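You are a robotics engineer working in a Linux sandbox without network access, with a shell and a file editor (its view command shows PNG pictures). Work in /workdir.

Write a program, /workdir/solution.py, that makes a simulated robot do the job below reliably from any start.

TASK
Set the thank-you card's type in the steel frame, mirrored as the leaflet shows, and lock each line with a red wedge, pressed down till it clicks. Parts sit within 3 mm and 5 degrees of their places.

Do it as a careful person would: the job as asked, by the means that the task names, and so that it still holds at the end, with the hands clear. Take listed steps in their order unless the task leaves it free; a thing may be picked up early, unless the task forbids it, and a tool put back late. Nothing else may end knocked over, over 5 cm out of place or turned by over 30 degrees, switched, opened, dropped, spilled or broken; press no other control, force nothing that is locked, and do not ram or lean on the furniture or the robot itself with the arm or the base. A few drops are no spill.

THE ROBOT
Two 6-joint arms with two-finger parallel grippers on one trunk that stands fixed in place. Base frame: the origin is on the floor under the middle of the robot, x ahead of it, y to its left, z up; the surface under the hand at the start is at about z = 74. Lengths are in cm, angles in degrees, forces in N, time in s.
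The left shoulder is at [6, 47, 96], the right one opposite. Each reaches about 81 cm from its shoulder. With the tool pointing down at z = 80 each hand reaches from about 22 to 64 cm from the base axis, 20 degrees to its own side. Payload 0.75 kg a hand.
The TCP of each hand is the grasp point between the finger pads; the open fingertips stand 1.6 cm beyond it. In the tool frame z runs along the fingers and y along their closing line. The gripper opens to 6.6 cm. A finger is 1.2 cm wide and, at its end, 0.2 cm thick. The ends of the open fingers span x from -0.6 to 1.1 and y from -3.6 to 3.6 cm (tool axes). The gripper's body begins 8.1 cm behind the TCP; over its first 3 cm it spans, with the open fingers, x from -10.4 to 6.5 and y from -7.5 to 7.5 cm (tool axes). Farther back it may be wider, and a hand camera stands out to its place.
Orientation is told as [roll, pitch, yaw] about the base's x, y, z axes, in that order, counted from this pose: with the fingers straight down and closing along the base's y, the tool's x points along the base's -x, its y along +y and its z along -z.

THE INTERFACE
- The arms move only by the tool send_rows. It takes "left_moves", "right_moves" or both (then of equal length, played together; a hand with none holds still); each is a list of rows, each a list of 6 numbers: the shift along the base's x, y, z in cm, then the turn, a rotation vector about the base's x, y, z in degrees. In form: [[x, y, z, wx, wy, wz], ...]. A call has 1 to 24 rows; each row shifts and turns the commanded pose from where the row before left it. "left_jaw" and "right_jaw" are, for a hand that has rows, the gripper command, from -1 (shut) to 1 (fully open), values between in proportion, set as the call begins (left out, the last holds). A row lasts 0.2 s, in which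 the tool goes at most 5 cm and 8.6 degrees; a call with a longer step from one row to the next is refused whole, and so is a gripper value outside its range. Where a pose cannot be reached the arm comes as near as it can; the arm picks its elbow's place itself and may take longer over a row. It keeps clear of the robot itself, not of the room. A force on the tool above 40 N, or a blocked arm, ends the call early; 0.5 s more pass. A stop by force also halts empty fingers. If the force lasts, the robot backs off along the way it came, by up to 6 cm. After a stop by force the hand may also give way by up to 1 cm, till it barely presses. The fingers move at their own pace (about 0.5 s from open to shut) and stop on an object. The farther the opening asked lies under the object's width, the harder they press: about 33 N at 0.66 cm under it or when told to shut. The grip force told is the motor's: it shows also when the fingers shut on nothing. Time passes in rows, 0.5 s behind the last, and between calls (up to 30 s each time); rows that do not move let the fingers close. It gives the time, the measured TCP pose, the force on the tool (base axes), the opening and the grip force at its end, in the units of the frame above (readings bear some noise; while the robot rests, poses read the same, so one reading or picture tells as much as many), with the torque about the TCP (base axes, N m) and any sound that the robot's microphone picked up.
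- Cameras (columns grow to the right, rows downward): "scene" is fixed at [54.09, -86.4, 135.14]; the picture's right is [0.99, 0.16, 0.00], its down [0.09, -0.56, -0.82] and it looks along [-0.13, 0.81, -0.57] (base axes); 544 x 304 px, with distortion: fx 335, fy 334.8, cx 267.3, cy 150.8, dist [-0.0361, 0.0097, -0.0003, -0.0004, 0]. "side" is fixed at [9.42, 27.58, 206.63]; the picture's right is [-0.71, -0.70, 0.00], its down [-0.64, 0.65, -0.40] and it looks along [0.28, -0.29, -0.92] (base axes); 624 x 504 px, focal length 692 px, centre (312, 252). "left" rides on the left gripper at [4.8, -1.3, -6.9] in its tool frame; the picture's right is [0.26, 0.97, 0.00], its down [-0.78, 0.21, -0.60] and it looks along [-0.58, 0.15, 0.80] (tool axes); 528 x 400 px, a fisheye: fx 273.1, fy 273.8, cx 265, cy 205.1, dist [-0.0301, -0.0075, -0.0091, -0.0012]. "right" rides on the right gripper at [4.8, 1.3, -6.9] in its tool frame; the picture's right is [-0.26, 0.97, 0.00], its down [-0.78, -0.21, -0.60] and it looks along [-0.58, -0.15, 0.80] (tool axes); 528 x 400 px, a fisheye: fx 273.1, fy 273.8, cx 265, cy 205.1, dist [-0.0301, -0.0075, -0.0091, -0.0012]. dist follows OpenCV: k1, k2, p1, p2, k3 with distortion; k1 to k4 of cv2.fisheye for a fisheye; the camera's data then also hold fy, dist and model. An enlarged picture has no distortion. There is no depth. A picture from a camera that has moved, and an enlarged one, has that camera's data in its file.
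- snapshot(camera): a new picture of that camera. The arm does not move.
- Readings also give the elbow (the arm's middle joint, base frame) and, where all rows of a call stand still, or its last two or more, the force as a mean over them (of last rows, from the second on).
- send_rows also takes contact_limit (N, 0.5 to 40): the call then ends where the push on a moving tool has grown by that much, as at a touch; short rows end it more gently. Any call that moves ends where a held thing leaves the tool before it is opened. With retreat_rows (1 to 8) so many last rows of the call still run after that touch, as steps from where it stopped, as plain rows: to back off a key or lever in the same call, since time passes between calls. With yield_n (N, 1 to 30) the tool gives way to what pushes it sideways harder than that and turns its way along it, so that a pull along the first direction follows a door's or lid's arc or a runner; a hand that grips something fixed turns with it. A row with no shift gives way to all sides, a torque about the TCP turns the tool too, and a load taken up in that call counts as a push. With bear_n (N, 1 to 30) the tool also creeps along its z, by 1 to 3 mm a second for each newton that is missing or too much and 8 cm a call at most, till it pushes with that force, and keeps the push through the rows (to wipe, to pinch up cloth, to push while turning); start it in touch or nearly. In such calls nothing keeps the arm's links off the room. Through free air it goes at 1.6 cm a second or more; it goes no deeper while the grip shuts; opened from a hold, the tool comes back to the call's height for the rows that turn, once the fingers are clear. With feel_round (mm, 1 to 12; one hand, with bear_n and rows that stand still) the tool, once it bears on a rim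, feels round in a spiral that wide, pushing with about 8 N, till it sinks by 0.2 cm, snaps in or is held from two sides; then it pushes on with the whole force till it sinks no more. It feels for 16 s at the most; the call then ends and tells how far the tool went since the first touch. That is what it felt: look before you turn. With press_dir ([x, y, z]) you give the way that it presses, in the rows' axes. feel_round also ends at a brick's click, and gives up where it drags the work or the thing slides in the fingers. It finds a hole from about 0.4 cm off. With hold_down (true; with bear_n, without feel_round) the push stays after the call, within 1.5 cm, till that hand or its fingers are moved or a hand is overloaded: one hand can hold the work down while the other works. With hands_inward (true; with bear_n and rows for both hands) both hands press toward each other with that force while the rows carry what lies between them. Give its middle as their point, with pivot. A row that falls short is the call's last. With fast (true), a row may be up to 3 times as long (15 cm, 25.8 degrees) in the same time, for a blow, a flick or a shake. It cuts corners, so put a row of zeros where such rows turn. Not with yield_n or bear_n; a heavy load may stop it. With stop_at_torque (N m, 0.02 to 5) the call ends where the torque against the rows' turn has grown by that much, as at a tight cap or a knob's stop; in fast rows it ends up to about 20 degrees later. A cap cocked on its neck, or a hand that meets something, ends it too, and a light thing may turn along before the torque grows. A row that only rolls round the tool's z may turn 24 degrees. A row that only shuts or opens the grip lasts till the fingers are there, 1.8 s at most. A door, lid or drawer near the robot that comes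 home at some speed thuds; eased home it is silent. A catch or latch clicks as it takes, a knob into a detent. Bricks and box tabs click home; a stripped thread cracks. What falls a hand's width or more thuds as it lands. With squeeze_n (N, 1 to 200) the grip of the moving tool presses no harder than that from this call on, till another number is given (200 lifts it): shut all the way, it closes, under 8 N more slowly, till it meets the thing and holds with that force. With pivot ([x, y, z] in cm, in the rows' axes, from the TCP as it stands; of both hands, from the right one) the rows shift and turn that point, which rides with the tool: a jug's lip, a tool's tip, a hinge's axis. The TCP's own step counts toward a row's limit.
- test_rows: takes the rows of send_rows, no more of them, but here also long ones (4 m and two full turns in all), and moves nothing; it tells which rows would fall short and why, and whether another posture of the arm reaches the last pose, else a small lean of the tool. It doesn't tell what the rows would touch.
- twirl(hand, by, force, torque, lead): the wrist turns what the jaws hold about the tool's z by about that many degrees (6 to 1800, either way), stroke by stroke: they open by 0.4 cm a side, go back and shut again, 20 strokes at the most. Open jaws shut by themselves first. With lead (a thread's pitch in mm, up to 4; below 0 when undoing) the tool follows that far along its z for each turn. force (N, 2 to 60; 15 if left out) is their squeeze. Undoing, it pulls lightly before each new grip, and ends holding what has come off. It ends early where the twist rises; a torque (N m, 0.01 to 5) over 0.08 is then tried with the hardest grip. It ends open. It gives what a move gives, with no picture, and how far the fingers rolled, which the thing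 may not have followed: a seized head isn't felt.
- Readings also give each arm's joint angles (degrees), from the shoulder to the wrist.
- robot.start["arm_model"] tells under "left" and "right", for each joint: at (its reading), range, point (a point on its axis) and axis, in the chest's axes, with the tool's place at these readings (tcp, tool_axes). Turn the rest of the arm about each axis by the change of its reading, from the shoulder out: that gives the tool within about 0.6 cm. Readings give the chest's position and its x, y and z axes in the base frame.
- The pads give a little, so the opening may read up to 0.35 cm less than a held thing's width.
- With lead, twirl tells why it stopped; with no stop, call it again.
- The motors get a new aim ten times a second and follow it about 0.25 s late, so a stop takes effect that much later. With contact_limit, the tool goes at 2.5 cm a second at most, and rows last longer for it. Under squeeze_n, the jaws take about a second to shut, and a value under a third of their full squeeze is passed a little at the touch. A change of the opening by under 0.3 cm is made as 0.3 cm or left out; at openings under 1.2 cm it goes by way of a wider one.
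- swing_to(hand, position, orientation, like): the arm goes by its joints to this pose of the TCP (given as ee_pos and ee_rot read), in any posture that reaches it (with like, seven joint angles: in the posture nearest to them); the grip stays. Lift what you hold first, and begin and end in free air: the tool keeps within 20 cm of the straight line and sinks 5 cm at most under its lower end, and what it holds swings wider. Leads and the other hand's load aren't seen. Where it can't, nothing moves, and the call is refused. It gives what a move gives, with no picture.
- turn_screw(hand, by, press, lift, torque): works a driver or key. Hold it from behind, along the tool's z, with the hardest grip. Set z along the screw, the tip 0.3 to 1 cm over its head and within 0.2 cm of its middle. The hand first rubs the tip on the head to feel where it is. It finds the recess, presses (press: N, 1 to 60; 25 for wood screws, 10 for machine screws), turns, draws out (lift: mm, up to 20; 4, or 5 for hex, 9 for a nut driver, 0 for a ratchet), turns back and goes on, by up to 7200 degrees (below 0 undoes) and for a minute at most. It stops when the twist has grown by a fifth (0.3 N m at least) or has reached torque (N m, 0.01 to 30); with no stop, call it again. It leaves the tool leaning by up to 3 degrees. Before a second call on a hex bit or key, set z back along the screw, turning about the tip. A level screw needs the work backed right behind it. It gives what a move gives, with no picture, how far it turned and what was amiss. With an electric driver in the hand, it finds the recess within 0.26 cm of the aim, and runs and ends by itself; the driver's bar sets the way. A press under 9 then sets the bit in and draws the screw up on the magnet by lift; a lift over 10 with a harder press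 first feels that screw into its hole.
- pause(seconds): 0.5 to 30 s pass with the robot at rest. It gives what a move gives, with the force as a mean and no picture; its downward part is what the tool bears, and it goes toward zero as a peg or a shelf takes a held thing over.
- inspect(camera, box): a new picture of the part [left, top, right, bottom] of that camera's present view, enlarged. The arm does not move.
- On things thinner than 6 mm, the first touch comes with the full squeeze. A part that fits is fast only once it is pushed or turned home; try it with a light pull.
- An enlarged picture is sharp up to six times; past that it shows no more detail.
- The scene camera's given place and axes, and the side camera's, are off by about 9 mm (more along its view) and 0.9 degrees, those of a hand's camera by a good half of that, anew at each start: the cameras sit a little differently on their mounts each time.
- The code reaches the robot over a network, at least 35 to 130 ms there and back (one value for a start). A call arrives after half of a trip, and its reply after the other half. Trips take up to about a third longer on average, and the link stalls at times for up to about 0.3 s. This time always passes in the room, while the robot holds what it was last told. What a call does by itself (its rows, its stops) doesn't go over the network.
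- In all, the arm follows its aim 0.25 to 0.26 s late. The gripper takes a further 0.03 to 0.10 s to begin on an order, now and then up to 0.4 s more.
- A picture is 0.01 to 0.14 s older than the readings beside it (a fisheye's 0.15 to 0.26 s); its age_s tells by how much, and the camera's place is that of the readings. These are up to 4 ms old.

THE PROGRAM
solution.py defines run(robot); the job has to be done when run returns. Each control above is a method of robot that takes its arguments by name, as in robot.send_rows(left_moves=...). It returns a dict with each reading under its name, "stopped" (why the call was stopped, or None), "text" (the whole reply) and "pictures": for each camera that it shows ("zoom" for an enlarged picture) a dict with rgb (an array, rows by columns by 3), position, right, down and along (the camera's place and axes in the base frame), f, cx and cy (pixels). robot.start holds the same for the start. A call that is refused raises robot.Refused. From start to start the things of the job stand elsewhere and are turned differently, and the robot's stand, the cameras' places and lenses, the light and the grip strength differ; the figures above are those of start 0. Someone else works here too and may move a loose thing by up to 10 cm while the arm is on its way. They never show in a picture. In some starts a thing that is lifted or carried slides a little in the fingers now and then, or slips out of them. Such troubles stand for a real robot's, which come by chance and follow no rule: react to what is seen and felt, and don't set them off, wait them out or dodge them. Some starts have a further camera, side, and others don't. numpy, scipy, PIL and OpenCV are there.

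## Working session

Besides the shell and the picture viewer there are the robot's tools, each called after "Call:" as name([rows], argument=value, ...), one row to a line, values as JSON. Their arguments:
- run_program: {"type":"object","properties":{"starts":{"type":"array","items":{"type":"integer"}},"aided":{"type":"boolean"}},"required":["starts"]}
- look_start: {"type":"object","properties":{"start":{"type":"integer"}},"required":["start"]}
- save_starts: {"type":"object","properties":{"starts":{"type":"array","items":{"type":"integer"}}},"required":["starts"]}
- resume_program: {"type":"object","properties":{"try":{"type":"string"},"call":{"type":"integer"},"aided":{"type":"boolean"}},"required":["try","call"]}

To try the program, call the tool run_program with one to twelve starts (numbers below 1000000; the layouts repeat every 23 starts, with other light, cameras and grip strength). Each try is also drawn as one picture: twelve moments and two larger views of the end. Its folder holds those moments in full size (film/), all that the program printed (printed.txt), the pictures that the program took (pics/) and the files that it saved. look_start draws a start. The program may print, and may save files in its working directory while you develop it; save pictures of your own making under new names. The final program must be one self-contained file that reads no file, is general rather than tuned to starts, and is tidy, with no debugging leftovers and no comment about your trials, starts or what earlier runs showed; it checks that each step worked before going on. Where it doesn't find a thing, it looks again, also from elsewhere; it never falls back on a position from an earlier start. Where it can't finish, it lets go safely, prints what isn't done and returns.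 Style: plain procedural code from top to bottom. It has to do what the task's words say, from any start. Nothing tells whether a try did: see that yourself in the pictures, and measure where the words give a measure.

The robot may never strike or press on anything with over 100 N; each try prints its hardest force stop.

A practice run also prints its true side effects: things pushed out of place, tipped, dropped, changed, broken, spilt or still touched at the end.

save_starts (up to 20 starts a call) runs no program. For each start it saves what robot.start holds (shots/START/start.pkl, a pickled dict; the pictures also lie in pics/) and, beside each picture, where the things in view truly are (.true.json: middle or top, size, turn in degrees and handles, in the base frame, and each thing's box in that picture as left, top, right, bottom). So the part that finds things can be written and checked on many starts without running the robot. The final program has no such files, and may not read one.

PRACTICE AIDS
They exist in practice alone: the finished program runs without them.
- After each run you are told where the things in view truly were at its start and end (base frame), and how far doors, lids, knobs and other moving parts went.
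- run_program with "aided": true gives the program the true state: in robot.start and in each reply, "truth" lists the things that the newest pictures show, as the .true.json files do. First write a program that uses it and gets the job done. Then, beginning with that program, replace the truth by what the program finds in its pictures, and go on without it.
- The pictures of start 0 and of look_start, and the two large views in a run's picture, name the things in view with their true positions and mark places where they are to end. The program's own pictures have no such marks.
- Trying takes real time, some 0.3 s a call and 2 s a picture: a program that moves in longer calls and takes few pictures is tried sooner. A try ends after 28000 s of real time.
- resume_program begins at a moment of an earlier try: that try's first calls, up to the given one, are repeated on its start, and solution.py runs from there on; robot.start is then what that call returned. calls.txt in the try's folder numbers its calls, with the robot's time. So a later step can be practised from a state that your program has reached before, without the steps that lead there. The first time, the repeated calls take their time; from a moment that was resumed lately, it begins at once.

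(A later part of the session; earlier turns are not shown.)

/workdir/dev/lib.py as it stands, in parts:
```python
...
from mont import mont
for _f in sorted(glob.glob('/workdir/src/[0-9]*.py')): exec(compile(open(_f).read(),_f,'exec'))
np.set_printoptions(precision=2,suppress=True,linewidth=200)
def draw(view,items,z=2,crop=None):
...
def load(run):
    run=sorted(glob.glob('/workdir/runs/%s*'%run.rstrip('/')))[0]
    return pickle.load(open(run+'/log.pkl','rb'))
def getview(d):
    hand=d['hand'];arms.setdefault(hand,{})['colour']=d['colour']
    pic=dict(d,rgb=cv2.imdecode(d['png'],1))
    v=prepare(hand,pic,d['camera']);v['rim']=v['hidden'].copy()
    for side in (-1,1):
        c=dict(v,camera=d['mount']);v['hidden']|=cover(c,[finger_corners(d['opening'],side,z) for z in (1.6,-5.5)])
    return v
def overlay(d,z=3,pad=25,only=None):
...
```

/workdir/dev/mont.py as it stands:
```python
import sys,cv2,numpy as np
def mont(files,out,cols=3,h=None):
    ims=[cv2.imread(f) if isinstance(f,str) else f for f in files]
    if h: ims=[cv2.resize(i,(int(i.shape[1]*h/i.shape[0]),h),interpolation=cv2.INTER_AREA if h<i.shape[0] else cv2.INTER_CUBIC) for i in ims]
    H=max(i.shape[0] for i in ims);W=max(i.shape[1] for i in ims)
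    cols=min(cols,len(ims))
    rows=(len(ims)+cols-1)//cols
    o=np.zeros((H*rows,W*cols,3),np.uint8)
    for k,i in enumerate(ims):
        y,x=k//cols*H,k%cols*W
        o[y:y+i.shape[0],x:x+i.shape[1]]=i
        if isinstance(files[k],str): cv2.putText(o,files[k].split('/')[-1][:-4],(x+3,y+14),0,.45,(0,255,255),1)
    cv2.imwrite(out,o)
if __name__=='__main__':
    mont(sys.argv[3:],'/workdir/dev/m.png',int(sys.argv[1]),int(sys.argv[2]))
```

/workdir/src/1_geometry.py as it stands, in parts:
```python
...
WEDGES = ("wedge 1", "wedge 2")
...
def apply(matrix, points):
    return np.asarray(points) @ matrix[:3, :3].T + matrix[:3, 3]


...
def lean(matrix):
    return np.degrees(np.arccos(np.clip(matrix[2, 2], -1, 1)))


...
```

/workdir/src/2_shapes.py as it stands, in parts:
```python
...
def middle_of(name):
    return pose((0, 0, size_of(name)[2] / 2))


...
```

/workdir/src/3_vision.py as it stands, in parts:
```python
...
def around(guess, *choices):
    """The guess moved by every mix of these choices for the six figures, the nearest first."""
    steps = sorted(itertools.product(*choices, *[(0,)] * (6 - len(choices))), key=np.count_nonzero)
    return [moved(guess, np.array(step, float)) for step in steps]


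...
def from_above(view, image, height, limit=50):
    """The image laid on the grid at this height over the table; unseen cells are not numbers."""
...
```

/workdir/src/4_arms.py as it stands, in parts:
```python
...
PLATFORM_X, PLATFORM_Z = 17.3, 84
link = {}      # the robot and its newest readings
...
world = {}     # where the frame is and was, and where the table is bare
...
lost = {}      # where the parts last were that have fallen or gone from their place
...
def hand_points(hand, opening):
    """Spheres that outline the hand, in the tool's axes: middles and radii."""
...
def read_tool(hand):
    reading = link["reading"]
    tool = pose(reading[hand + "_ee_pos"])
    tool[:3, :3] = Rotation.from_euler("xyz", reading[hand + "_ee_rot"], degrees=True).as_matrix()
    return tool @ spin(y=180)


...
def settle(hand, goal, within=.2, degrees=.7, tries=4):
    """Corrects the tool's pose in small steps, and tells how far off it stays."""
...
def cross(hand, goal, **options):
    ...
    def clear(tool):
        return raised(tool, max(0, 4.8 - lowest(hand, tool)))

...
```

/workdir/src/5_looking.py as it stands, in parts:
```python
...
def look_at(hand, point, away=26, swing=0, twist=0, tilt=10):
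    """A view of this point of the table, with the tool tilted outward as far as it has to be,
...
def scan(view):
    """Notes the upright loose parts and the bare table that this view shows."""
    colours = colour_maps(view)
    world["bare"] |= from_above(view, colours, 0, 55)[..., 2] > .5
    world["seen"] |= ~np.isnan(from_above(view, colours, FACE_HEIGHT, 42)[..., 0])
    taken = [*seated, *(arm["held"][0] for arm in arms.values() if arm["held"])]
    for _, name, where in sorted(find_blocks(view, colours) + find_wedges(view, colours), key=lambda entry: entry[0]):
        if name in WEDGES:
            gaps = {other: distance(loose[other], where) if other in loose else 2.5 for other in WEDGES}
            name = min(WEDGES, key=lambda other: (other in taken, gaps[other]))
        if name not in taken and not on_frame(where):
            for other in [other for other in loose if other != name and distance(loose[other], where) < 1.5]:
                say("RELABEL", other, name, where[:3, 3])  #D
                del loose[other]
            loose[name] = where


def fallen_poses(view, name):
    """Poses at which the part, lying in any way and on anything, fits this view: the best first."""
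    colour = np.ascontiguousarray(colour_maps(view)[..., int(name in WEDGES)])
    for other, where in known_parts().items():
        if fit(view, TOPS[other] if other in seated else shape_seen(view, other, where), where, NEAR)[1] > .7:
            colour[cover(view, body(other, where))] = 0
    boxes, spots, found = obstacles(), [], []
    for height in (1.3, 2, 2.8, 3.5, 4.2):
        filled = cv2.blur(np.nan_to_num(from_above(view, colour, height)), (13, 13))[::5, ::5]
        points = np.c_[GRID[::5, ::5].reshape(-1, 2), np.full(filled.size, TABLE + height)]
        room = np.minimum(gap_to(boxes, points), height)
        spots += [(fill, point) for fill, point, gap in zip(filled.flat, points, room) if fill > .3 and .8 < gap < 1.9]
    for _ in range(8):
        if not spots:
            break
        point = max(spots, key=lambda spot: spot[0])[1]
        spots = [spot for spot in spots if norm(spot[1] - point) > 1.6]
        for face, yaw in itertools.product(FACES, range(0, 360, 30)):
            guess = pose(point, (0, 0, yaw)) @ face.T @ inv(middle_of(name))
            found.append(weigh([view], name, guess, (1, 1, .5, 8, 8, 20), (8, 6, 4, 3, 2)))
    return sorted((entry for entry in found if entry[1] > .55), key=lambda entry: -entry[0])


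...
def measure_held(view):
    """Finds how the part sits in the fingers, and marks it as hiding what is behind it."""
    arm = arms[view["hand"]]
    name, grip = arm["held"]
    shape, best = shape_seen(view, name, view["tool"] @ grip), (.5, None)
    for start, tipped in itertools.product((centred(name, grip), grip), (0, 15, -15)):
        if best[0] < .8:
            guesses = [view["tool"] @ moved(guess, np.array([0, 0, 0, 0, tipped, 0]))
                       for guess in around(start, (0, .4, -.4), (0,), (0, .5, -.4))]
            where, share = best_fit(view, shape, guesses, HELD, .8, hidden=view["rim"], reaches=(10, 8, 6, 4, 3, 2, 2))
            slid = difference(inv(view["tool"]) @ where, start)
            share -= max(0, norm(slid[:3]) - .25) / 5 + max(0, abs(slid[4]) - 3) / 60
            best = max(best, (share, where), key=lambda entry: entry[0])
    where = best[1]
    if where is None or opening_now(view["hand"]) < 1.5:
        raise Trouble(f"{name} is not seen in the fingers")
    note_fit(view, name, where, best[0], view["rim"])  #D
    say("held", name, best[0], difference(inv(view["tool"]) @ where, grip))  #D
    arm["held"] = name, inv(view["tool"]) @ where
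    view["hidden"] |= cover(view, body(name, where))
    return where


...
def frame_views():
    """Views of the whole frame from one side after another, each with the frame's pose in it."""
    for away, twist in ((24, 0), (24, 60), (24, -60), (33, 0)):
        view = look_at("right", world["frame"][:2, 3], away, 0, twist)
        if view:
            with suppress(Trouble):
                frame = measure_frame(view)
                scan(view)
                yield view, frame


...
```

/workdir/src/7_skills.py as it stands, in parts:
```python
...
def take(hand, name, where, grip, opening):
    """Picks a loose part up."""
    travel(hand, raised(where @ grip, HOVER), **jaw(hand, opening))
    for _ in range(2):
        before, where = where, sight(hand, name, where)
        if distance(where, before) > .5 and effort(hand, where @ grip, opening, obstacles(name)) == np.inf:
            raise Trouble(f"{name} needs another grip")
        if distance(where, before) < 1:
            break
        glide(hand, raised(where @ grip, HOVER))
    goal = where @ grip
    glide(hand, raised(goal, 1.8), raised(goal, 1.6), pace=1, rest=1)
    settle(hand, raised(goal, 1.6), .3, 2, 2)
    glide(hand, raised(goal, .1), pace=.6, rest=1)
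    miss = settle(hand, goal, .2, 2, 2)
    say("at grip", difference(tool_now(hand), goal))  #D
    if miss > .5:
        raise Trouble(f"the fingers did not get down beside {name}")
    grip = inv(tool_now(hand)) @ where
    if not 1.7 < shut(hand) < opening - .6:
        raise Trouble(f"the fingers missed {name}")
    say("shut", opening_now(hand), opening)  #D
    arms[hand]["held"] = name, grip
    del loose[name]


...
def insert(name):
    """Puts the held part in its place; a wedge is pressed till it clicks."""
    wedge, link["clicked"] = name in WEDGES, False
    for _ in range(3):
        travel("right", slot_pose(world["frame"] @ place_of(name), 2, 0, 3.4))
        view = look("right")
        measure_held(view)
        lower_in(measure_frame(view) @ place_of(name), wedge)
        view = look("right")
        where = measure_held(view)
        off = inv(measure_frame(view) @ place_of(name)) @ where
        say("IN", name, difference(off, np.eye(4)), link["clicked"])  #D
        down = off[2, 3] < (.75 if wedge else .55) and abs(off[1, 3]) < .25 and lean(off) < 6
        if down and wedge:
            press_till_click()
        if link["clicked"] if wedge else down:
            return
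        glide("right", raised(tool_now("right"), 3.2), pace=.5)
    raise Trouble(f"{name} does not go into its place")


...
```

```bash
cd /workdir && grep -h "DROPPED\|FOUND\|EXAMINED\|RELABEL\|REACH" runs/020_start16/log.txt | cut -c1-150 | head -70; for s in 7 10 11; do echo == $s; grep -h "DROPPED\|FOUND\|EXAMINED\|RELABEL\|REACH" runs/020_start$s/log.txt | awk '{$1="";print}' | sed 's/truth//;s/ block//;s/letter//' | cut -c1-120 | grep -v "FOUND.*lean 0.0"; done
```

```text
 308 #169 v34 DROPPED T tilt [ 50.71 -23.76  80.37]
 345 #187 v38 EXAMINED T 0.87 [ 50.28 -22.83  76.97] [ 0.05  1.   -0.03] -92.69
 345 #187 v38 FOUND T [ 50.34 -21.68  76.94] lean 91.53 truth letter t block [50.9, -22.0, 76.8] 90
 386 #208 v41 FOUND T [ 44.95 -37.83  75.13] lean 0.00 truth letter t block [45.3, -38.1, 75.2] 0
 438 #244 v46 DROPPED H level [ 45.07 -10.08  79.92]
 480 #265 v51 EXAMINED H 0.80 [ 44.11 -10.01  76.45] [-1.    0.08  0.01] -94.68
 480 #265 v51 FOUND H [42.96 -9.92 76.46] lean 89.29 truth letter h block [43.6, -10.1, 76.4] 90
 518 #282 v54 FOUND H [ 47.17 -36.08  75.16] lean 0.00 truth letter h block [47.5, -36.4, 75.2] 0
 565 #314 v59 DROPPED A tilt [ 53.14 -20.47  91.17]
 594 #329 v62 EXAMINED A 0.00 [ 16.72 -12.67  75.43] [ 0.99 -0.03 -0.12] -91.49
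 606 #335 v64 EXAMINED A 0.00 [18.64 -5.65 75.35] [-0.98  0.03  0.21] -1.79
 700 #386 v80 EXAMINED A 0.25 [ 53.39 -47.12  77.6 ] [ 0.25  0.96 -0.09] 165.45
 709 #392 v82 EXAMINED A 0.00 [ 16.62 -12.83  75.31] [ 0.98 -0.02 -0.2 ] -1.21
 745 #409 v87 EXAMINED A 0.49 [51.44 39.13 76.13] [ 0.03  0.07 -1.  ] -5.71
 787 #428 v93 EXAMINED A 0.35 [61.41 38.35 76.57] [-0.19 -0.01 -0.98] 173.52
 832 #447 v99 EXAMINED A 0.32 [54.06 38.93 76.16] [ 0.03 -0.02 -1.  ] 174.36
 885 #471 v106 EXAMINED A 0.49 [51.32 39.23 76.36] [ 0.06 -0.12 -0.99] 174.50
 918 #484 v110 EXAMINED A 0.37 [51.87 40.23 75.21] [-0.12 -0.99 -0.06] -96.95
 951 #497 v114 EXAMINED A 0.42 [51.22 39.11 76.46] [ 0.08 -0.07 -0.99] 174.85
 984 #510 v118 EXAMINED A 0.49 [51.33 39.11 76.27] [ 0.07 -0.04 -1.  ] 174.82
1018 #528 v122 EXAMINED A 0.00 [ 16.6  -12.4   75.31] [ 0.98 -0.03 -0.2 ] -1.42
1036 #537 v125 EXAMINED A 0.00 [18.7  -6.49 75.33] [-0.97  0.03  0.23] -91.88
1113 #579 v138 EXAMINED A 0.25 [ 53.84 -13.11  76.86] [ 0.92 -0.02  0.39] 88.86
1158 #601 v145 EXAMINED A 0.24 [ 53.4  -47.1   77.62] [ 0.25  0.96 -0.09] -14.63
1163 #604 v146 EXAMINED A 0.00 [ 18.86 -13.25  75.15] [-0.98 -0.01  0.2 ] -179.56
1208 #627 v153 EXAMINED A 0.42 [62.45 48.78 76.34] [-0.02  0.01 -1.  ] 84.83
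1262 #652 v161 EXAMINED A 0.21 [52.67 39.14 74.63] [-0.99  0.1   0.05] -95.93
1303 #668 v166 EXAMINED A 0.50 [51.3  39.1  76.27] [ 0.08 -0.02 -1.  ] -5.12
1340 #684 v171 EXAMINED A 0.46 [51.61 38.82 76.25] [ 0.04 -0.06 -1.  ] 84.73
1377 #700 v176 EXAMINED A 0.29 [54.56 49.39 75.08] [ 0.99 -0.11  0.09] 83.66
1428 #727 v183 EXAMINED A 0.23 [ 77.91 -20.63  75.01] [ 0.99 -0.13 -0.02] -7.34
1435 #730 v184 EXAMINED A 0.00 [ 16.6  -11.99  75.25] [ 0.98 -0.03 -0.2 ] -1.34
1503 #765 v195 EXAMINED A 0.47 [51.34 39.23 76.24] [ 0.07 -0.   -1.  ] 174.63
1559 #794 v204 EXAMINED A 0.11 [ 53.63 -13.95  77.94] [ 0.07  0.01 -1.  ] 178.76
1594 #810 v209 EXAMINED A 0.38 [ 54.33 -44.62  77.21] [-0.24 -0.95 -0.2 ] 165.66
1599 #813 v210 EXAMINED A 0.00 [ 18.82 -13.27  75.15] [-0.98 -0.    0.21] -179.84
1608 #819 v212 EXAMINED A 0.00 [18.7  -5.71 75.35] [-0.97  0.05  0.22] -92.89
1650 #839 v218 EXAMINED A 0.43 [54.43 41.11 76.56] [-0.08  0.01 -1.  ] 174.10
1666 #845 v220 EXAMINED A 0.00 [16.06  4.73 75.24] [ 0.99  0.01 -0.15] 0.84
1704 #864 v226 EXAMINED A 0.31 [61.88 39.77 76.54] [-0.26  0.03 -0.96] 84.95
1749 #883 v232 EXAMINED A 0.32 [59.97 40.9  74.66] [ 0.98 -0.1   0.16] 174.10
1784 #896 v236 EXAMINED A 0.47 [51.3  39.07 76.27] [ 0.08  0.   -1.  ] -5.14
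1833 #918 v243 EXAMINED A 0.44 [51.31 37.27 75.34] [ 0.08  0.99 -0.08] -4.55
1873 #939 v248 EXAMINED A 0.29 [ 78.31 -20.99  76.71] [-0.02  0.01 -1.  ] 177.16
1881 #942 v249 EXAMINED A 0.00 [ 16.59 -12.08  75.25] [ 0.98 -0.02 -0.2 ] -1.22
1951 #977 v260 EXAMINED A 0.48 [51.47 39.13 76.18] [ 0.01  0.09 -1.  ] 174.21
2008 #1006 v269 EXAMINED A 0.12 [ 53.28 -17.69  76.86] [0.03 1.   0.  ] -91.77
2044 #1022 v274 EXAMINED A 0.30 [ 53.63 -47.06  77.24] [ 0.24  0.96 -0.12] -14.00
2049 #1025 v275 EXAMINED A 0.00 [ 18.92 -13.88  75.25] [-0.98  0.    0.22] 179.86
2059 #1031 v277 EXAMINED A 0.00 [18.64 -5.63 75.36] [-0.98  0.03  0.2 ] 178.27
2102 #1051 v283 EXAMINED A 0.35 [61.17 38.45 76.72] [-0.06 -0.01 -1.  ] -6.03
2157 #1076 v291 EXAMINED A 0.17 [52.81 39.43 75.17] [-0.11 -0.99  0.01] 83.95
2202 #1095 v297 EXAMINED A 0.31 [61.23 40.24 76.64] [ 0.03  0.01 -1.  ] 174.89
2237 #1108 v301 EXAMINED A 0.47 [51.28 39.11 76.42] [ 0.07 -0.03 -1.  ] 174.88
2286 #1130 v308 EXAMINED A 0.49 [51.29 39.12 76.29] [ 0.07 -0.02 -1.  ] 174.79
2327 #1151 v313 EXAMINED A 0.22 [ 78.03 -20.92  76.03] [ 1.   -0.04  0.05] 177.74
2334 #1154 v314 EXAMINED A 0.00 [ 16.57 -12.06  75.27] [ 0.98 -0.03 -0.2 ] -1.37
2393 #1183 v323 EXAMINED A 0.34 [51.95 37.18 75.45] [0.04 1.   0.05] -91.94
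2438 #1205 v330 EXAMINED A 0.24 [61.01 38.7  74.79] [ 0.1   0.99 -0.02] -5.88
2477 #1221 v335 EXAMINED A 0.35 [61.21 38.47 76.72] [-0.08  0.01 -1.  ] 174.13
2546 #1256 v346 EXAMINED A 0.09 [ 52.58 -17.86  77.48] [0.37 0.93 0.06] -111.96
2554 #1259 v347 EXAMINED A 0.00 [ 18.68 -18.77  75.13] [-0.99  0.01  0.13] 179.29
2564 #1265 v349 EXAMINED A 0.00 [18.66 -5.89 75.34] [-0.97  0.05  0.22] 86.88
2582 #1275 v352 EXAMINED A 0.00 [18.26  4.78 75.33] [-0.99 -0.02  0.17] 1.45
2620 #1294 v358 EXAMINED A 0.20 [52.14 37.64 75.08] [ 0.09  0.99 -0.05] -5.46
2668 #1313 v364 EXAMINED A 0.51 [51.27 39.09 76.3 ] [ 0.09 -0.   -1.  ] -5.14
2707 #1329 v369 EXAMINED A 0.44 [51.65 38.84 76.23] [ 0.03 -0.07 -1.  ] 84.74
2761 #1355 v372 DROPPED flower level [49.13  7.8  79.47]
2776 #1364 v373 FOUND flower [47.82  8.08 75.13] lean 0.00 truth flower block [48.8, 7.9, 75.2] 0
2860 #1417 v380 DROPPED Y tilt [ 40.69 -15.93  92.83]
== 7
 #172 v38 DROPPED T tilt [ 42.77 -19.6 79.88]
 #190 v42 EXAMINED T 0.86 [ 41.44 -15.96 77.7 ] [ 0.39 0.02 -0.92] -82.79
 #190 v42 FOUND T [ 41.89 -15.93 76.64] lean 156.71   t [42.2, -15.5, 76.3] 152
 #218 v48 EXAMINED T 0.91 [ 47.56 -37.25 75.81] [-0.56 0.83 0. ] -146.03
 #218 v48 FOUND T [ 46.92 -36.3 75.82] lean 89.82   t [47.2, -35.9, 75.8] 90
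 #303 v60 DROPPED A hover [ 46.61 -14.09 77.87]
 #351 v66 DROPPED N tilt [34.37 -1.01 80.73]
 #395 v72 DROPPED K tilt [48.03 -8.33 86.57]
 #417 v77 EXAMINED K 0.74 [46.71 -3.64 77.69] [-0.04 0.38 -0.93] -172.10
 #417 v77 FOUND K [46.67 -3.2 76.63] lean 157.72   k [46.8, -2.8, 76.4] 152
 #446 v83 EXAMINED K 0.90 [ 42.93 -34.03 75.96] [-0.02 -1. -0. ] -1.07
 #446 v83 FOUND K [ 42.91 -35.18 75.96] lean 90.01   k [43.3, -34.8, 75.8] 90
 #505 v92 DROPPED flower level [34.86 -0.29 79.67]
 #570 v100 DROPPED Y hover [ 40.92 -16.47 78.38]
 #588 v104 EXAMINED Y 0.99 [ 40.18 -14.19 76.78] [ 0.27 0.96 -0.04] 74.21
 #588 v104 FOUND Y [ 40.49 -13.08 76.73] lean 92.43   y [40.6, -12.7, 76.5] 95
 #647 v112 DROPPED O level [ 42.94 -16.28 80.32]
 #665 v116 EXAMINED O 0.78 [ 43.02 -16.28 76.93] [ 0.12 -0. 0.99] -51.66
 #665 v116 FOUND O [ 43.16 -16.29 78.07] lean 7.06   o [43.3, -16.0, 78.0] 5
 #700 v121 DROPPED U tilt [43.91 2.12 82.04]
 #721 v126 EXAMINED U 0.96 [57.04 15.32 76.58] [-0.03 0. -1. ] -76.69
 #721 v126 FOUND U [57. 15.32 75.43] lean 178.06   u [56.9, 16.0, 75.2] 180
 #754 v133 EXAMINED U 0.80 [32.01 6.84 75.53] [-0.88 -0.48 -0. ] 28.95
 #754 v133 FOUND U [31. 6.28 75.53] lean 90.09   u [31.1, 6.4, 75.3] 90
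 #810 v141 DROPPED heart hover [40.9 -8.49 77.5 ]
== 10
 #159 v34 DROPPED T hover [ 46.39 -19.7 77.71]
 #178 v38 EXAMINED T 0.94 [ 46.06 -19.74 75.51] [0.03 0. 1. ] -89.67
 #178 v38 FOUND T [ 46.09 -19.74 76.66] lean 1.53   t [46.7, -19.5, 76.7] 0
 #232 v44 DROPPED H tilt [ 45.82 -12.47 91.99]
 #254 v49 EXAMINED H 0.96 [ 52.78 -19.34 76.32] [-0.04 0. -1. ] -84.32
 #254 v49 FOUND H [ 52.74 -19.34 75.17] lean 177.91   h [53.4, -19.1, 75.2] 180
 #283 v55 EXAMINED H 0.90 [ 49. -40.32 75.8 ] [ 0.01 -1. -0.01] -179.70
 #283 v55 FOUND H [ 49.01 -41.47 75.8 ] lean 90.45   h [49.7, -41.2, 75.8] 90
 #338 v63 DROPPED A tilt [ 49.34 -19.37 91.93]
 #357 v67 EXAMINED A 0.72 [ 40.24 -23.84 75.54] [ 0.94 -0.33 0.07] -19.51
 #357 v67 FOUND A [ 41.32 -24.22 75.61] lean 86.17   a [41.7, -23.9, 75.5] 90
 #385 v73 EXAMINED A 0.99 [ 46.72 -44.34 76.26] [-0.02 0.01 -1. ] 91.30
 #385 v73 FOUND A [ 46.69 -44.33 75.11] lean 178.55   a [47.4, -44.1, 75.2] 180
 #412 v79 EXAMINED A 0.85 [ 46.77 -45.45 75.56] [0.01 1. 0.01] -90.39
 #412 v79 FOUND A [ 46.78 -44.3 75.57] lean 89.64   a [47.5, -44.1, 75.5] 90
 #515 v93 DROPPED K hover [46.33 -8.15 78.51]
 #570 v100 DROPPED flower level [38.97 6.68 80.08]
 #620 v106 DROPPED Y tilt [46.29 8.97 81.09]
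 #638 v110 EXAMINED Y 0.92 [40.17 10.53 75.42] [-0.53 -0.84 0.02] 57.66
 #638 v110 FOUND Y [39.56 9.56 75.44] lean 89.14   y [40.1, 9.9, 75.4] 90
 #693 v118 DROPPED O hover [ 40.52 -13.76 78.25]
 #711 v122 EXAMINED O 0.83 [ 40.52 -12.12 76.6 ] [-0.46 0.87 0.17] -61.06
 #711 v122 FOUND O [ 40. -11.12 76.79] lean 80.34   o [40.7, -10.9, 76.6] 82
 #783 v132 DROPPED U level [ 39.81 -10.72 80.07]
 #804 v137 EXAMINED U 0.33 [39.8 -7.45 76.7 ] [0.89 0.45 0.07] -62.56
 #807 v138 EXAMINED U 0.00 [ 18.38 -19.45 75.35] [-0.99 -0.01 0.13] -89.73
 #820 v142 EXAMINED U 0.00 [76.58 7.41 75.8 ] [ 0.99 -0.12 0.06] 83.34
 #823 v143 EXAMINED U 0.00 [18.79 18.6 75.1 ] [-0.98 0.01 0.19] -0.55
 #826 v144 EXAMINED U 0.00 [18.7 5.19 75.2 ] [-0.99 -0.03 0.16] 2.03
 #842 v149 EXAMINED U 0.11 [ 76.28 -25.8 75.62] [-0.05 1. -0.02] -177.30
 #845 v150 EXAMINED U 0.00 [ 18.46 -12.88 75.19] [-0.98 0.01 0.21] 89.49
 #848 v151 EXAMINED U 0.00 [18.46 1.27 75.21] [-0.99 0.02 0.15] -1.10
 #870 v158 EXAMINED U 0.81 [41.21 -8.08 76.98] [-0.37 0.93 -0. ] 21.61
 #870 v158 FOUND U [40.79 -7.01 76.98] lean 90.19   u [41.5, -6.8, 76.8] 90
 #1001 v177 DROPPED wedge 2 tilt [ 33.61 -12.01 89.64]
== 11
 #175 v36 DROPPED H tilt [47.39 7.28 88.65]
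 #197 v41 EXAMINED H 0.94 [51.2 28.02 76.52] [-0.01 0. -1. ] 150.05
 #197 v41 FOUND H [51.19 28.03 75.37] lean 179.61   h [51.1, 28.6, 75.2] 180
 #214 v44 EXAMINED H 0.00 [18.93 4.82 75.31] [-0.98 -0.01 0.18] 0.28
 #224 v47 EXAMINED H 0.85 [29.58 -6.83 75.97] [-0.51 -0.86 0.01] -30.70
 #224 v47 FOUND H [28.99 -7.82 75.97] lean 89.67   h [29.4, -7.7, 75.8] 90
 #277 v55 DROPPED A tilt [ 58.81 -28.22 88.43]
 #299 v60 EXAMINED A 0.86 [ 70.39 -25.81 75.59] [-0.9 0.45 0.01] 153.57
 #299 v60 FOUND A [ 69.36 -25.3 75.59] lean 89.67   a [69.7, -25.0, 75.5] 90
 #376 v71 DROPPED N level [39.94 -7.44 79.72]
 #397 v76 EXAMINED N 0.92 [40.24 -7.51 76.52] [ 1. 0.01 -0.01] 90.47
 #397 v76 FOUND N [41.39 -7.5 76.51] lean 90.84   n [41.7, -7.3, 76.4] 90
 #481 v89 DROPPED flower hover [33.1 -5.8 77.64]
 #546 v97 DROPPED Y level [36.58 -9.8 79.48]
 #561 v100 EXAMINED Y 0.84 [27.19 -5.73 75.49] [ 0.48 -0.88 -0.01] 118.41
 #561 v100 FOUND Y [27.74 -6.74 75.48] lean 90.69   y [28.1, -6.7, 75.4] 90
 #617 v108 DROPPED O hover [ 40.58 -13.54 78.25]
 #635 v112 EXAMINED O 0.91 [39.02 -9.77 75.49] [0.43 0.01 0.9 ] 60.17
 #635 v112 FOUND O [39.51 -9.76 76.53] lean 25.34   o [39.9, -9.6, 76.5] 23
 #709 v121 DROPPED U level [40.37 -9.84 80.09]
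 #730 v126 EXAMINED U 0.83 [42.44 -3.89 76.52] [-0.99 -0.17 0.01] 99.71
 #730 v126 FOUND U [41.31 -4.09 76.53] lean 89.59   u [41.6, -3.9, 76.4] 90
 #784 v135 DROPPED heart hover [41.09 -8.11 78.04]
 #837 v143 DROPPED wedge 1 hover [46.66 -5.79 77.26]
 #906 v150 DROPPED wedge 2 hover [40.92 -5.37 78.1 ]
 #924 v154 EXAMINED wedge 2 0.98 [34.2 -4.04 75.82] [-1. 0.08 0.01] 85.12
 #924 v154 FOUND wedge 2 [32.8 -3.92 75.83] lean 89.71  locking wedge [33.1, -3.8, 75.8] 90
```

```bash
cd /workdir && grep -n "wedge 2" runs/020_start16/log.txt | tail -22 | cut -c1-150; grep -B4 "did not get down" runs/020_start16/log.txt runs/020_start10/log.txt | cut -c1-190; grep "DROPPED\|FOUND" runs/020_start16/log.txt | tail -12 | cut -c1-150; python3 dev/sum.py 020 | grep -v "DROPPED\|FOUND\|EXAMINED\|injected\|LOST\|plan \|calibrated\|not found" | cut -c1-150
```

```text
23: 140 #76 v22   part wedge 2 [61.44  9.45 73.7 ] 157.47 
392:3402 #1719 v427 plan wedge 2 1.45 left grip 0.00 31.99 to [ 35. -12.] -90.84 0.00 32.00
393:3410 #1723 v428 take wedge 2 0.99 [ 0.11  0.54  0.18 -0.03  0.02  1.1 ]
396:3423 #1731 v428 DROPPED wedge 2 hover [ 34.78 -12.    77.61]
397:3423 #1731 v428 TROUBLE set_next ('wedge 2',) injected drop
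398:3426 #1733 v428 LOST wedge 2 [ 34.68 -12.    77.63]
400:3442 #1743 v430 FOUND wedge 2 [ 34.87 -14.04  75.31] lean 0.01 truth locking wedge [35.7, -13.6, 75.1] 90
401:3447 #1746 v431 take wedge 2 0.69 [ 0.12  0.29 -0.42  0.    0.    2.22]
402:3447 #1746 v431 TROUBLE set_next ('wedge 2',) wedge 2 is not where it was
404:3458 #1754 v432 FOUND wedge 2 [ 34.81 -14.05  75.37] lean 0.00 truth locking wedge [35.7, -13.6, 75.1] 90
405:3463 #1757 v433 take wedge 2 0.69 [ 0.18  0.29 -0.47  0.    0.01  2.13]
406:3463 #1757 v433 TROUBLE set_next ('wedge 2',) wedge 2 is not where it was
408:3475 #1765 v434 FOUND wedge 2 [ 34.83 -14.07  75.41] lean 0.00 truth locking wedge [35.7, -13.6, 75.1] 90
409:3479 #1768 v435 take wedge 2 0.68 [ 0.14  0.34 -0.48  0.    0.01  2.6 ]
410:3479 #1768 v435 TROUBLE set_next ('wedge 2',) wedge 2 is not where it was
412:3491 #1776 v436 FOUND wedge 2 [ 34.79 -14.05  75.42] lean 0.00 truth locking wedge [35.7, -13.6, 75.1] 90
413:3496 #1779 v437 take wedge 2 0.68 [ 0.2   0.29 -0.48  0.    0.01  2.68]
414:3496 #1779 v437 TROUBLE set_next ('wedge 2',) wedge 2 is not where it was
416:3507 #1787 v438 FOUND wedge 2 [ 34.79 -14.04  75.41] lean 0.00 truth locking wedge [35.7, -13.6, 75.1] 90
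417:3512 #1790 v439 take wedge 2 0.69 [ 0.2   0.28 -0.5   0.    0.01  3.29]
418:3512 #1790 v439 TROUBLE set_next ('wedge 2',) wedge 2 is not where it was
runs/020_start16/log.txt-3007 #1502 v391 checkpoint 1502
runs/020_start16/log.txt-3007 #1502 v391 plan U 0.83 left grip 0.00 0.01 to [43.  4.] -90.84 0.00 0.00
runs/020_start16/log.txt-3017 #1506 v392 take U 0.90 [ 0.18  0.12  0.03 -0.01  0.01  0.12]
runs/020_start16/log.txt-3024 #1512 v392 at grip [-0.12  0.15 -0.75  0.43  0.32  0.08]
runs/020_start16/log.txt:3024 #1512 v392 TROUBLE set_next ('U',) the fingers did not get down beside U
--
runs/020_start10/log.txt- 364 #202 v42 sits T 0.87 [ 0.08 -0.1  -0.01  0.03  0.04 -0.13]
runs/020_start10/log.txt- 364 #202 v42 checkpoint 202
runs/020_start10/log.txt- 380 #207 v43 take H 0.93 [-0.08 -0.28  0.24  0.   -0.    0.44]
runs/020_start10/log.txt- 386 #213 v43 at grip [-0.2  -0.23 -0.48 -0.51  0.37  0.03]
runs/020_start10/log.txt: 386 #213 v43 TROUBLE set_next ('H',) the fingers did not get down beside H
3123 #1568 v400 FOUND U [43.37 -7.07 76.09] lean 91.13 truth letter u block [44.1, -7.3, 75.9] 90
3160 #1586 v403 FOUND U [ 32.83 -18.1   75.17] lean 0.01 truth letter u block [33.5, -18.1, 75.2] 0
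3211 #1619 v408 DROPPED heart tilt [ 50.63 -34.72  81.99]
3249 #1637 v412 FOUND heart [ 51.13 -30.59  75.34] lean 178.85 truth heart block [51.6, -31.0, 75.2] 180
3308 #1664 v418 FOUND heart [ 46.87 -40.34  75.68] lean 89.35 truth heart block [47.3, -40.7, 75.5] 90
3348 #1683 v421 FOUND heart [ 46.95 -40.16  75.1 ] lean 0.00 truth heart block [47.4, -40.4, 75.2] 0
3423 #1731 v428 DROPPED wedge 2 hover [ 34.78 -12.    77.61]
3442 #1743 v430 FOUND wedge 2 [ 34.87 -14.04  75.31] lean 0.01 truth locking wedge [35.7, -13.6, 75.1] 90
3458 #1754 v432 FOUND wedge 2 [ 34.81 -14.05  75.37] lean 0.00 truth locking wedge [35.7, -13.6, 75.1] 90
3475 #1765 v434 FOUND wedge 2 [ 34.83 -14.07  75.41] lean 0.00 truth locking wedge [35.7, -13.6, 75.1] 90
3491 #1776 v436 FOUND wedge 2 [ 34.79 -14.05  75.42] lean 0.00 truth locking wedge [35.7, -13.6, 75.1] 90
3507 #1787 v438 FOUND wedge 2 [ 34.79 -14.04  75.41] lean 0.00 truth locking wedge [35.7, -13.6, 75.1] 90
== 020_start10
    386 #213 v43 TROUBLE set_next ('H',) the fingers did not get down beside H
    419 #231 v44 HEARD thud
    625 #337 v63 HEARD thud
    960 #520 v94 held K 0.60 [-0.34  0.26  1.25  0.08 -0.09  0.82]
   1690 #942 v170 sits heart 0.00 [ 0.  0. -0. -0.  0. -0.]
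   1788 #1000 v177 HEARD thud
   1909 #1067 v185 home [-2.91 -1.08 -0.03  0.    0.    0.48]
   1912 #1070 v186 sits heart 0.00 [-0.  0.  0.  0. -0.  0.]
   1912 #1070 v186 sits wedge 2 0.00 [ 0. -0.  0.  0. -0.  0.]
   min shares {'frame': 0.56, 'take': 0.84, 'held': 0.6, 'sits': 0.0} snap after ['16', '12'] moves 16
== 020_start11
    300 #174 v36 HEARD thud
    373 #208 v43 put [ 0.17 -0.3   0.63 -0.93  0.06  0.17]
    493 #276 v55 HEARD thud
   1315 #739 v128 held U 0.54 [-0.14  0.05  0.11 -0.05 -0.16 -0.22]
   1395 #789 v136 held heart 0.61 [-1.12 -0.11  0.52 -0.43  0.47  0.44]
   1441 #824 v141 sits heart 0.00 [ 0.  0.  0. -0.  0. -0.]
   1723 #991 v163 home [-2.   -0.71 -0.04  0.    0.   -1.68]
   1726 #994 v164 sits wedge 2 0.00 [-0. -0. -0.  0.  0. -0.]
   min shares {'frame': 0.61, 'take': 0.79, 'held': 0.54, 'sits': 0.0} snap after ['16', '12'] moves 16
== 020_start16
    218 #121 v28 held K 0.55 [-0.06 -0.08 -0.02 -0.21  0.32  0.29]
    564 #313 v59 HEARD thud
   2859 #1416 v380 HEARD thud
   3024 #1512 v392 at grip [-0.12  0.15 -0.75  0.43  0.32  0.08]
   3024 #1512 v392 TROUBLE set_next ('U',) the fingers did not get down beside U
   3397 #1716 v426 sits heart 0.00 [-0.  0.  0. -0.  0.  0.]
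   3447 #1746 v431 TROUBLE set_next ('wedge 2',) wedge 2 is not where it was
   3463 #1757 v433 TROUBLE set_next ('wedge 2',) wedge 2 is not where it was
   3479 #1768 v435 TROUBLE set_next ('wedge 2',) wedge 2 is not where it was
   3496 #1779 v437 TROUBLE set_next ('wedge 2',) wedge 2 is not where it was
   3512 #1790 v439 TROUBLE set_next ('wedge 2',) wedge 2 is not where it was
   3559 #1818 v442 home [-2.25 -0.52 -0.16  0.    0.   -0.42]
   3562 #1821 v443 sits heart 0.00 [ 0.  0. -0. -0. -0. -0.]
   min shares {'frame': 0.71, 'take': 0.68, 'held': 0.55, 'sits': 0.0} snap after [] moves 14
== 020_start7
    425 #230 v50 held T 0.54 [ 0.   -0.2  -0.06  1.48 -0.14  0.46]
    533 #308 v61 held A 0.65 [-0.17 -0.02  0.7  -0.05  0.64 -0.15]
    789 #456 v85 held K 0.58 [-0.08 -0.13  0.14  0.77  0.25 -0.29]
   1038 #599 v106 held Y 0.57 [-0.35  0.06  0.46  0.13 -1.04  0.19]
   1429 #815 v142 held heart 0.80 [-0.55 -0.02  0.19 -0.85  0.71 -0.05]
   1472 #848 v147 sits flower 0.64 [ 0.05  0.04 -0.03 -0.02  0.02  0.12]
   1472 #848 v147 sits heart 0.00 [-0. -0.  0.  0. -0. -0.]
   1626 #942 v159 home [-1.51 -1.5  -0.06  0.    0.   -1.5 ]
   1629 #945 v160 sits heart 0.00 [-0.  0.  0.  0. -0.  0.]
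   1629 #945 v160 sits wedge 2 0.00 [-0.  0.  0.  0. -0.  0.]
   min shares {'frame': 0.62, 'take': 0.77, 'held': 0.54, 'sits': 0.0} snap after ['20', '12'] moves 15
```

```bash
cd /workdir && cat > /tmp/a.py <<'E'
exec(open('/workdir/dev/lib.py').read())
ims=[]
for run,idx in (('020_start10',(94,186,187)),('020_start11',(136,128)),('020_start7',(61,106,50))):
    V=load(run)['views']
    for i in idx:
        d=V[i]
        if d['held']:
            n,w=d['fits'][0][:2];g=d['tool']@d['held'][1]
            ims.append(overlay(d,3,25,only=[n]))
            p=V[i-1];c=(p['fits'][0][1]@middle_of(n))[:3,3];t0=min(p['truth'],key=lambda t:norm(t['centre']-c));b=t0['centre']-c
            c=(w@middle_of(n))[:3,3];t=min(d['truth'],key=lambda t:norm(t['centre']-c))
            print(run,i,n,'fit',c+b,'prior',(g@middle_of(n))[:3,3]+b,'truth',t['centre'],t['tilt'],'lean',lean(w))
        else: ims.append(draw(getview(d),[],1))
mont(ims,'dev/m.png',4,300)
E
python3 /tmp/a.py; grep -A12 "v94 held K" runs/020_start10/log.txt | cut -c1-140;grep -A12 "v136 held heart" runs/020_start11/log.txt | cut -c1-140
```

```text
020_start10 94 K fit [32.23 -9.6  78.02] prior [31.95 -9.82 79.29] truth [32.1, -9.6, 77.8] 3 lean 0.1858554705933643
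020_start11 136 heart fit [33.36 -4.83 77.7 ] prior [33.48 -4.01 78.64] truth [33.2, -4.8, 77.5] 1 lean 0.5490964848813217
020_start11 128 U fit [ 47.12 -45.07  79.21] prior [ 47.17 -45.25  79.16] truth [47.4, -45.2, 79.2] 13 lean 13.218018163223173
020_start7 61 A fit [ 43.97 -25.34  79.01] prior [ 43.98 -25.48  79.72] truth [43.8, -25.5, 78.9] 3 lean 1.8066001942580865
020_start7 106 Y fit [ 44.84 -30.91  79.3 ] prior [ 45.17 -31.37  79.27] truth [45.4, -31.4, 79.3] 20 lean 19.00857134696305
020_start7 50 T fit [ 47.25 -41.47  78.82] prior [ 47.45 -41.52  78.78] truth [47.3, -41.5, 78.7] 12 lean 11.816550331952389
 960 #520 v94 held K 0.60 [-0.34  0.26  1.25  0.08 -0.09  0.82]
 963 #522 v94 put [ 0.24  0.3   0.3   0.68 -0.21  0.25]
 967 #525 v94 checkpoint 525
 970 #528 v95 take K 0.95 [-0.09  0.15  0.23  0.    0.   -0.14]
 974 #531 v95 at grip [ 0.01 -0.03 -0.06  0.   -0.05  0.2 ]
 975 #532 v95 shut 3.48 5.00
 979 #535 v96 held K 0.76 [ 0.04  0.01 -0.07 -0.09  0.44  0.12]
 979 #535 v96 frame 0.81 [-0.   -0.03 -0.01  0.51  0.2   0.02]
 987 #541 v96    ready [-0.67  0.04  1.34  4.48 -0.29  0.24] [-2.1, -2.9, 0.9]
 988 #542 v96    down [-0.88  0.38  0.68  5.16  0.11  0.04] [-7.4, -6.0, 2.5]
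 990 #543 v96    wall [-1.01  0.04  0.65  5.77  0.21  0.18] [10.5, 7.9, -5.6]
 992 #544 v96    floor [-0.95  0.11  0.14  0.67  0.52 -0.22] [-11.0, -7.7, 6.5]
 993 #545 v96    slid [-0.18  0.09  0.2   0.61  0.45  0.02] [9.4, 8.6, -3.4]
1395 #789 v136 held heart 0.61 [-1.12 -0.11  0.52 -0.43  0.47  0.44]
1398 #791 v136 put [ 0.21  0.41  0.1   1.07 -0.15 -0.22]
1402 #794 v136 checkpoint 794
1405 #797 v137 take heart 0.94 [ 0.02  0.07  0.06  0.    0.01 -0.35]
1408 #799 v137 at grip [ 0.03  0.08  0.11  0.2  -0.31 -0.14]
1409 #800 v137 shut 3.50 5.00
1413 #803 v138 held heart 0.88 [-0.01  0.01 -0.12 -0.51  0.26  0.48]
1413 #803 v138 frame 0.75 [-0.02  0.02  0.    0.13  0.07  0.04]
1419 #808 v138    ready [-0.84  0.27  1.51  4.9  -0.06 -0.02] [6.3, 5.3, -5.6]
1421 #809 v138    down [-0.85  0.16  0.77  5.05  0.1   0.29] [-0.9, 0.0, 3.7]
1422 #810 v138    wall [-0.84 -0.05  0.77  5.15  0.08  0.05] [7.7, 5.7, -5.2]
1424 #811 v138    floor [-0.92  0.02  0.06  0.34  0.42 -0.37] [-7.6, -6.1, 6.7]
1426 #812 v138    slid [ 0.   -0.    0.08  0.31  0.7  -0.16] [6.7, 7.5, -4.1]
```

View /workdir/dev/m.png

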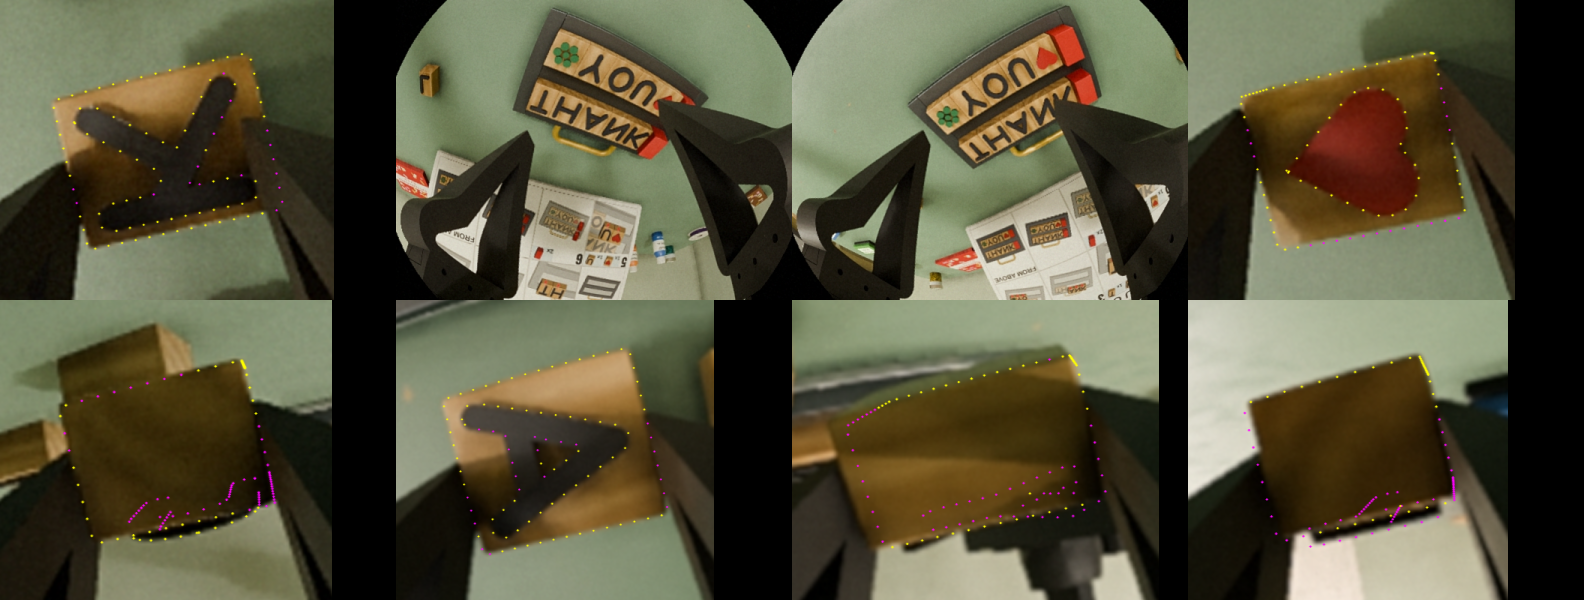

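```bash
cd /workdir && python3 - <<'E'
def sub(f,a,b,n=1):
    s=open('/workdir/src/'+f).read();assert s.count(a)>=1,(f,a);open('/workdir/src/'+f,'w').write(s.replace(a,b,n))
sub('5_looking.py','around(start, (0, .4, -.4), (0,), (0, .5, -.4))','around(start, (0, .5, -.5, 1, -1), (0,), (0, .5, -.4, 1.1))')
sub('5_looking.py','share -= max(0, norm(slid[:3]) - .25) / 5 +','share -= np.interp(norm(slid[:3]), (.25, .85), (0, .12)) +')
sub('5_looking.py','''            name = min(WEDGES, key=lambda other: (other in taken, gaps[other]))
''','''            name = min(WEDGES, key=lambda other: (other in taken, gaps[other]))
            if name in lost:
                continue  # one view does not tell whether a wedge has toppled
''')
sub('5_looking.py','''        spots += [(fill, point) for fill, point, gap in zip(filled.flat, points, room) if fill > .3 and .8 < gap < 1.9]
''','''        likely = (filled.ravel() > .3) & (room > .8) & (room < 1.9) & (points[:, 0] > PLATFORM_X + 3)
        spots += [(fill - norm(point - lost[name][:3, 3]) / 40, point)
                  for fill, point in zip(filled.ravel()[likely], points[likely])]
''')
sub('5_looking.py','''    for away, twist in ((24, 0), (24, 60), (24, -60), (33, 0)):
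        view = look_at("right", world["frame"][:2, 3], away, 0, twist)''','''    for away, twist in ((26, 25), (24, 80), (24, -50), (34, 0)):
        view = look_at("right", apply(world["frame"], (0, 2, 0))[:2], away, 0, twist)''')
sub('4_arms.py','4.8 - lowest','5.1 - lowest')
sub('7_skills.py','2, 0, 3.4))','2, 0, 3.8))')
sub('7_skills.py','miss = settle(hand, goal, .2, 2, 2)','miss = settle(hand, goal, .2, 2, 3)')
E
cat > /tmp/a.py <<'E'
exec(open('/workdir/dev/lib.py').read())
import re
for r in sorted(glob.glob('runs/019*')+glob.glob('runs/017*')+glob.glob('runs/016*')):
    L=pickle.load(open(r+'/log.pkl','rb'))
    t=[t for v in L['views'] for t in (v['truth'] or []) if t['name']=='printing frame'][0]['centre']
    best={}
    for n,kw,rd,a in L['calls']:
        for h in ('left','right'):
            if h+'_moves' in kw:
                link['reading']=rd;T=read_tool(h);P,R=hand_points(h,6.6);P=apply(T,P);P[:,0]+=R
                P=P[abs(P[:,1]-t[1])<21]
                for lo in (74,79,84,89,94):
                    Q=P[(P[:,2]>=lo)&(P[:,2]<lo+5)]
                    if len(Q):
                        q=Q[Q[:,0].argmax()]
                        if q[0]-t[0]>best.get(lo,(-99,))[0]: best[lo]=(round(q[0]-t[0],1),round(q[1]-t[1]))
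    print(r,t[:2],{k:(float(v[0]),v[1]) for k,v in sorted(best.items())})
# leaflet foot from a view
V=load('019_start15')['views'];d=V[90];v=getview(d)
top=from_above(v,v['rgb'],0,75);cv2.imwrite('dev/m.png',cv2.resize(np.uint8(np.clip(np.nan_to_num(top),0,255))[::-1,::-1,::-1],None,fx=2,fy=2))
print(d['frame'][:3,3],top.shape)
E
python3 /tmp/a.py
```

```text
runs/016_start1 [59.5, -5.0] {74: (11.6, 19), 79: (11.3, 20), 84: (15.5, -21), 89: (16.1, -20), 94: (15.0, -21)}
runs/016_start14 [54.5, -5.0] {74: (19.1, -14), 79: (19.3, -16), 84: (19.7, -19), 89: (19.6, -13), 94: (18.6, -14)}
runs/016_start15 [54.5, -15.0] {74: (14.3, -20), 79: (15.6, -18), 84: (17.2, -18), 89: (12.9, -19), 94: (16.3, -6)}
runs/016_start8 [54.5, -5.0] {74: (15.6, 16), 79: (15.0, 17), 84: (16.5, -12), 89: (16.8, -12), 94: (11.7, -19)}
runs/017_start13 [54.5, -5.0] {74: (17.4, -12), 79: (17.5, -15), 84: (17.8, -19), 89: (18.0, -19), 94: (16.0, -11)}
runs/017_start17 [59.5, -5.0] {74: (15.3, -21), 79: (15.4, -21), 84: (12.8, -17), 89: (12.5, -15), 94: (10.9, -16)}
runs/017_start2 [54.5, -5.0] {74: (14.2, -16), 79: (15.4, -17), 84: (16.8, -18), 89: (13.0, 16), 94: (14.4, -12)}
runs/017_start21 [54.5, -10.0] {74: (13.9, 16), 79: (13.7, 18), 84: (18.6, -13), 89: (18.9, -14), 94: (13.3, -12)}
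runs/017_start3 [54.5, -5.0] {74: (12.1, 16), 79: (11.2, 16), 84: (14.7, -13), 89: (14.8, -13), 94: (12.2, 15)}
runs/017_start4 [54.5, -5.0] {74: (17.1, -15), 79: (17.9, -16), 84: (18.9, -19), 89: (18.6, -13), 94: (17.9, -14)}
runs/019_start12 [59.5, -5.0] {74: (11.5, 21), 79: (8.5, -7), 84: (9.6, 21), 89: (10.6, 20), 94: (8.3, -10)}
runs/019_start15 [54.5, -15.0] {74: (14.5, -20), 79: (15.7, -18), 84: (17.3, -18), 89: (12.7, -19), 94: (15.2, 4)}
runs/019_start17 [59.5, -5.0] {74: (15.2, -21), 79: (15.3, -21), 84: (12.7, -17), 89: (12.9, -16), 94: (11.3, -16)}
runs/019_start6 [54.5, -5.0] {74: (13.5, 15), 79: (13.7, -21), 84: (15.1, -21), 89: (14.1, 16), 94: (14.1, 15)}
[ 50.89 -16.46  74.06] (330, 580, 3)
```

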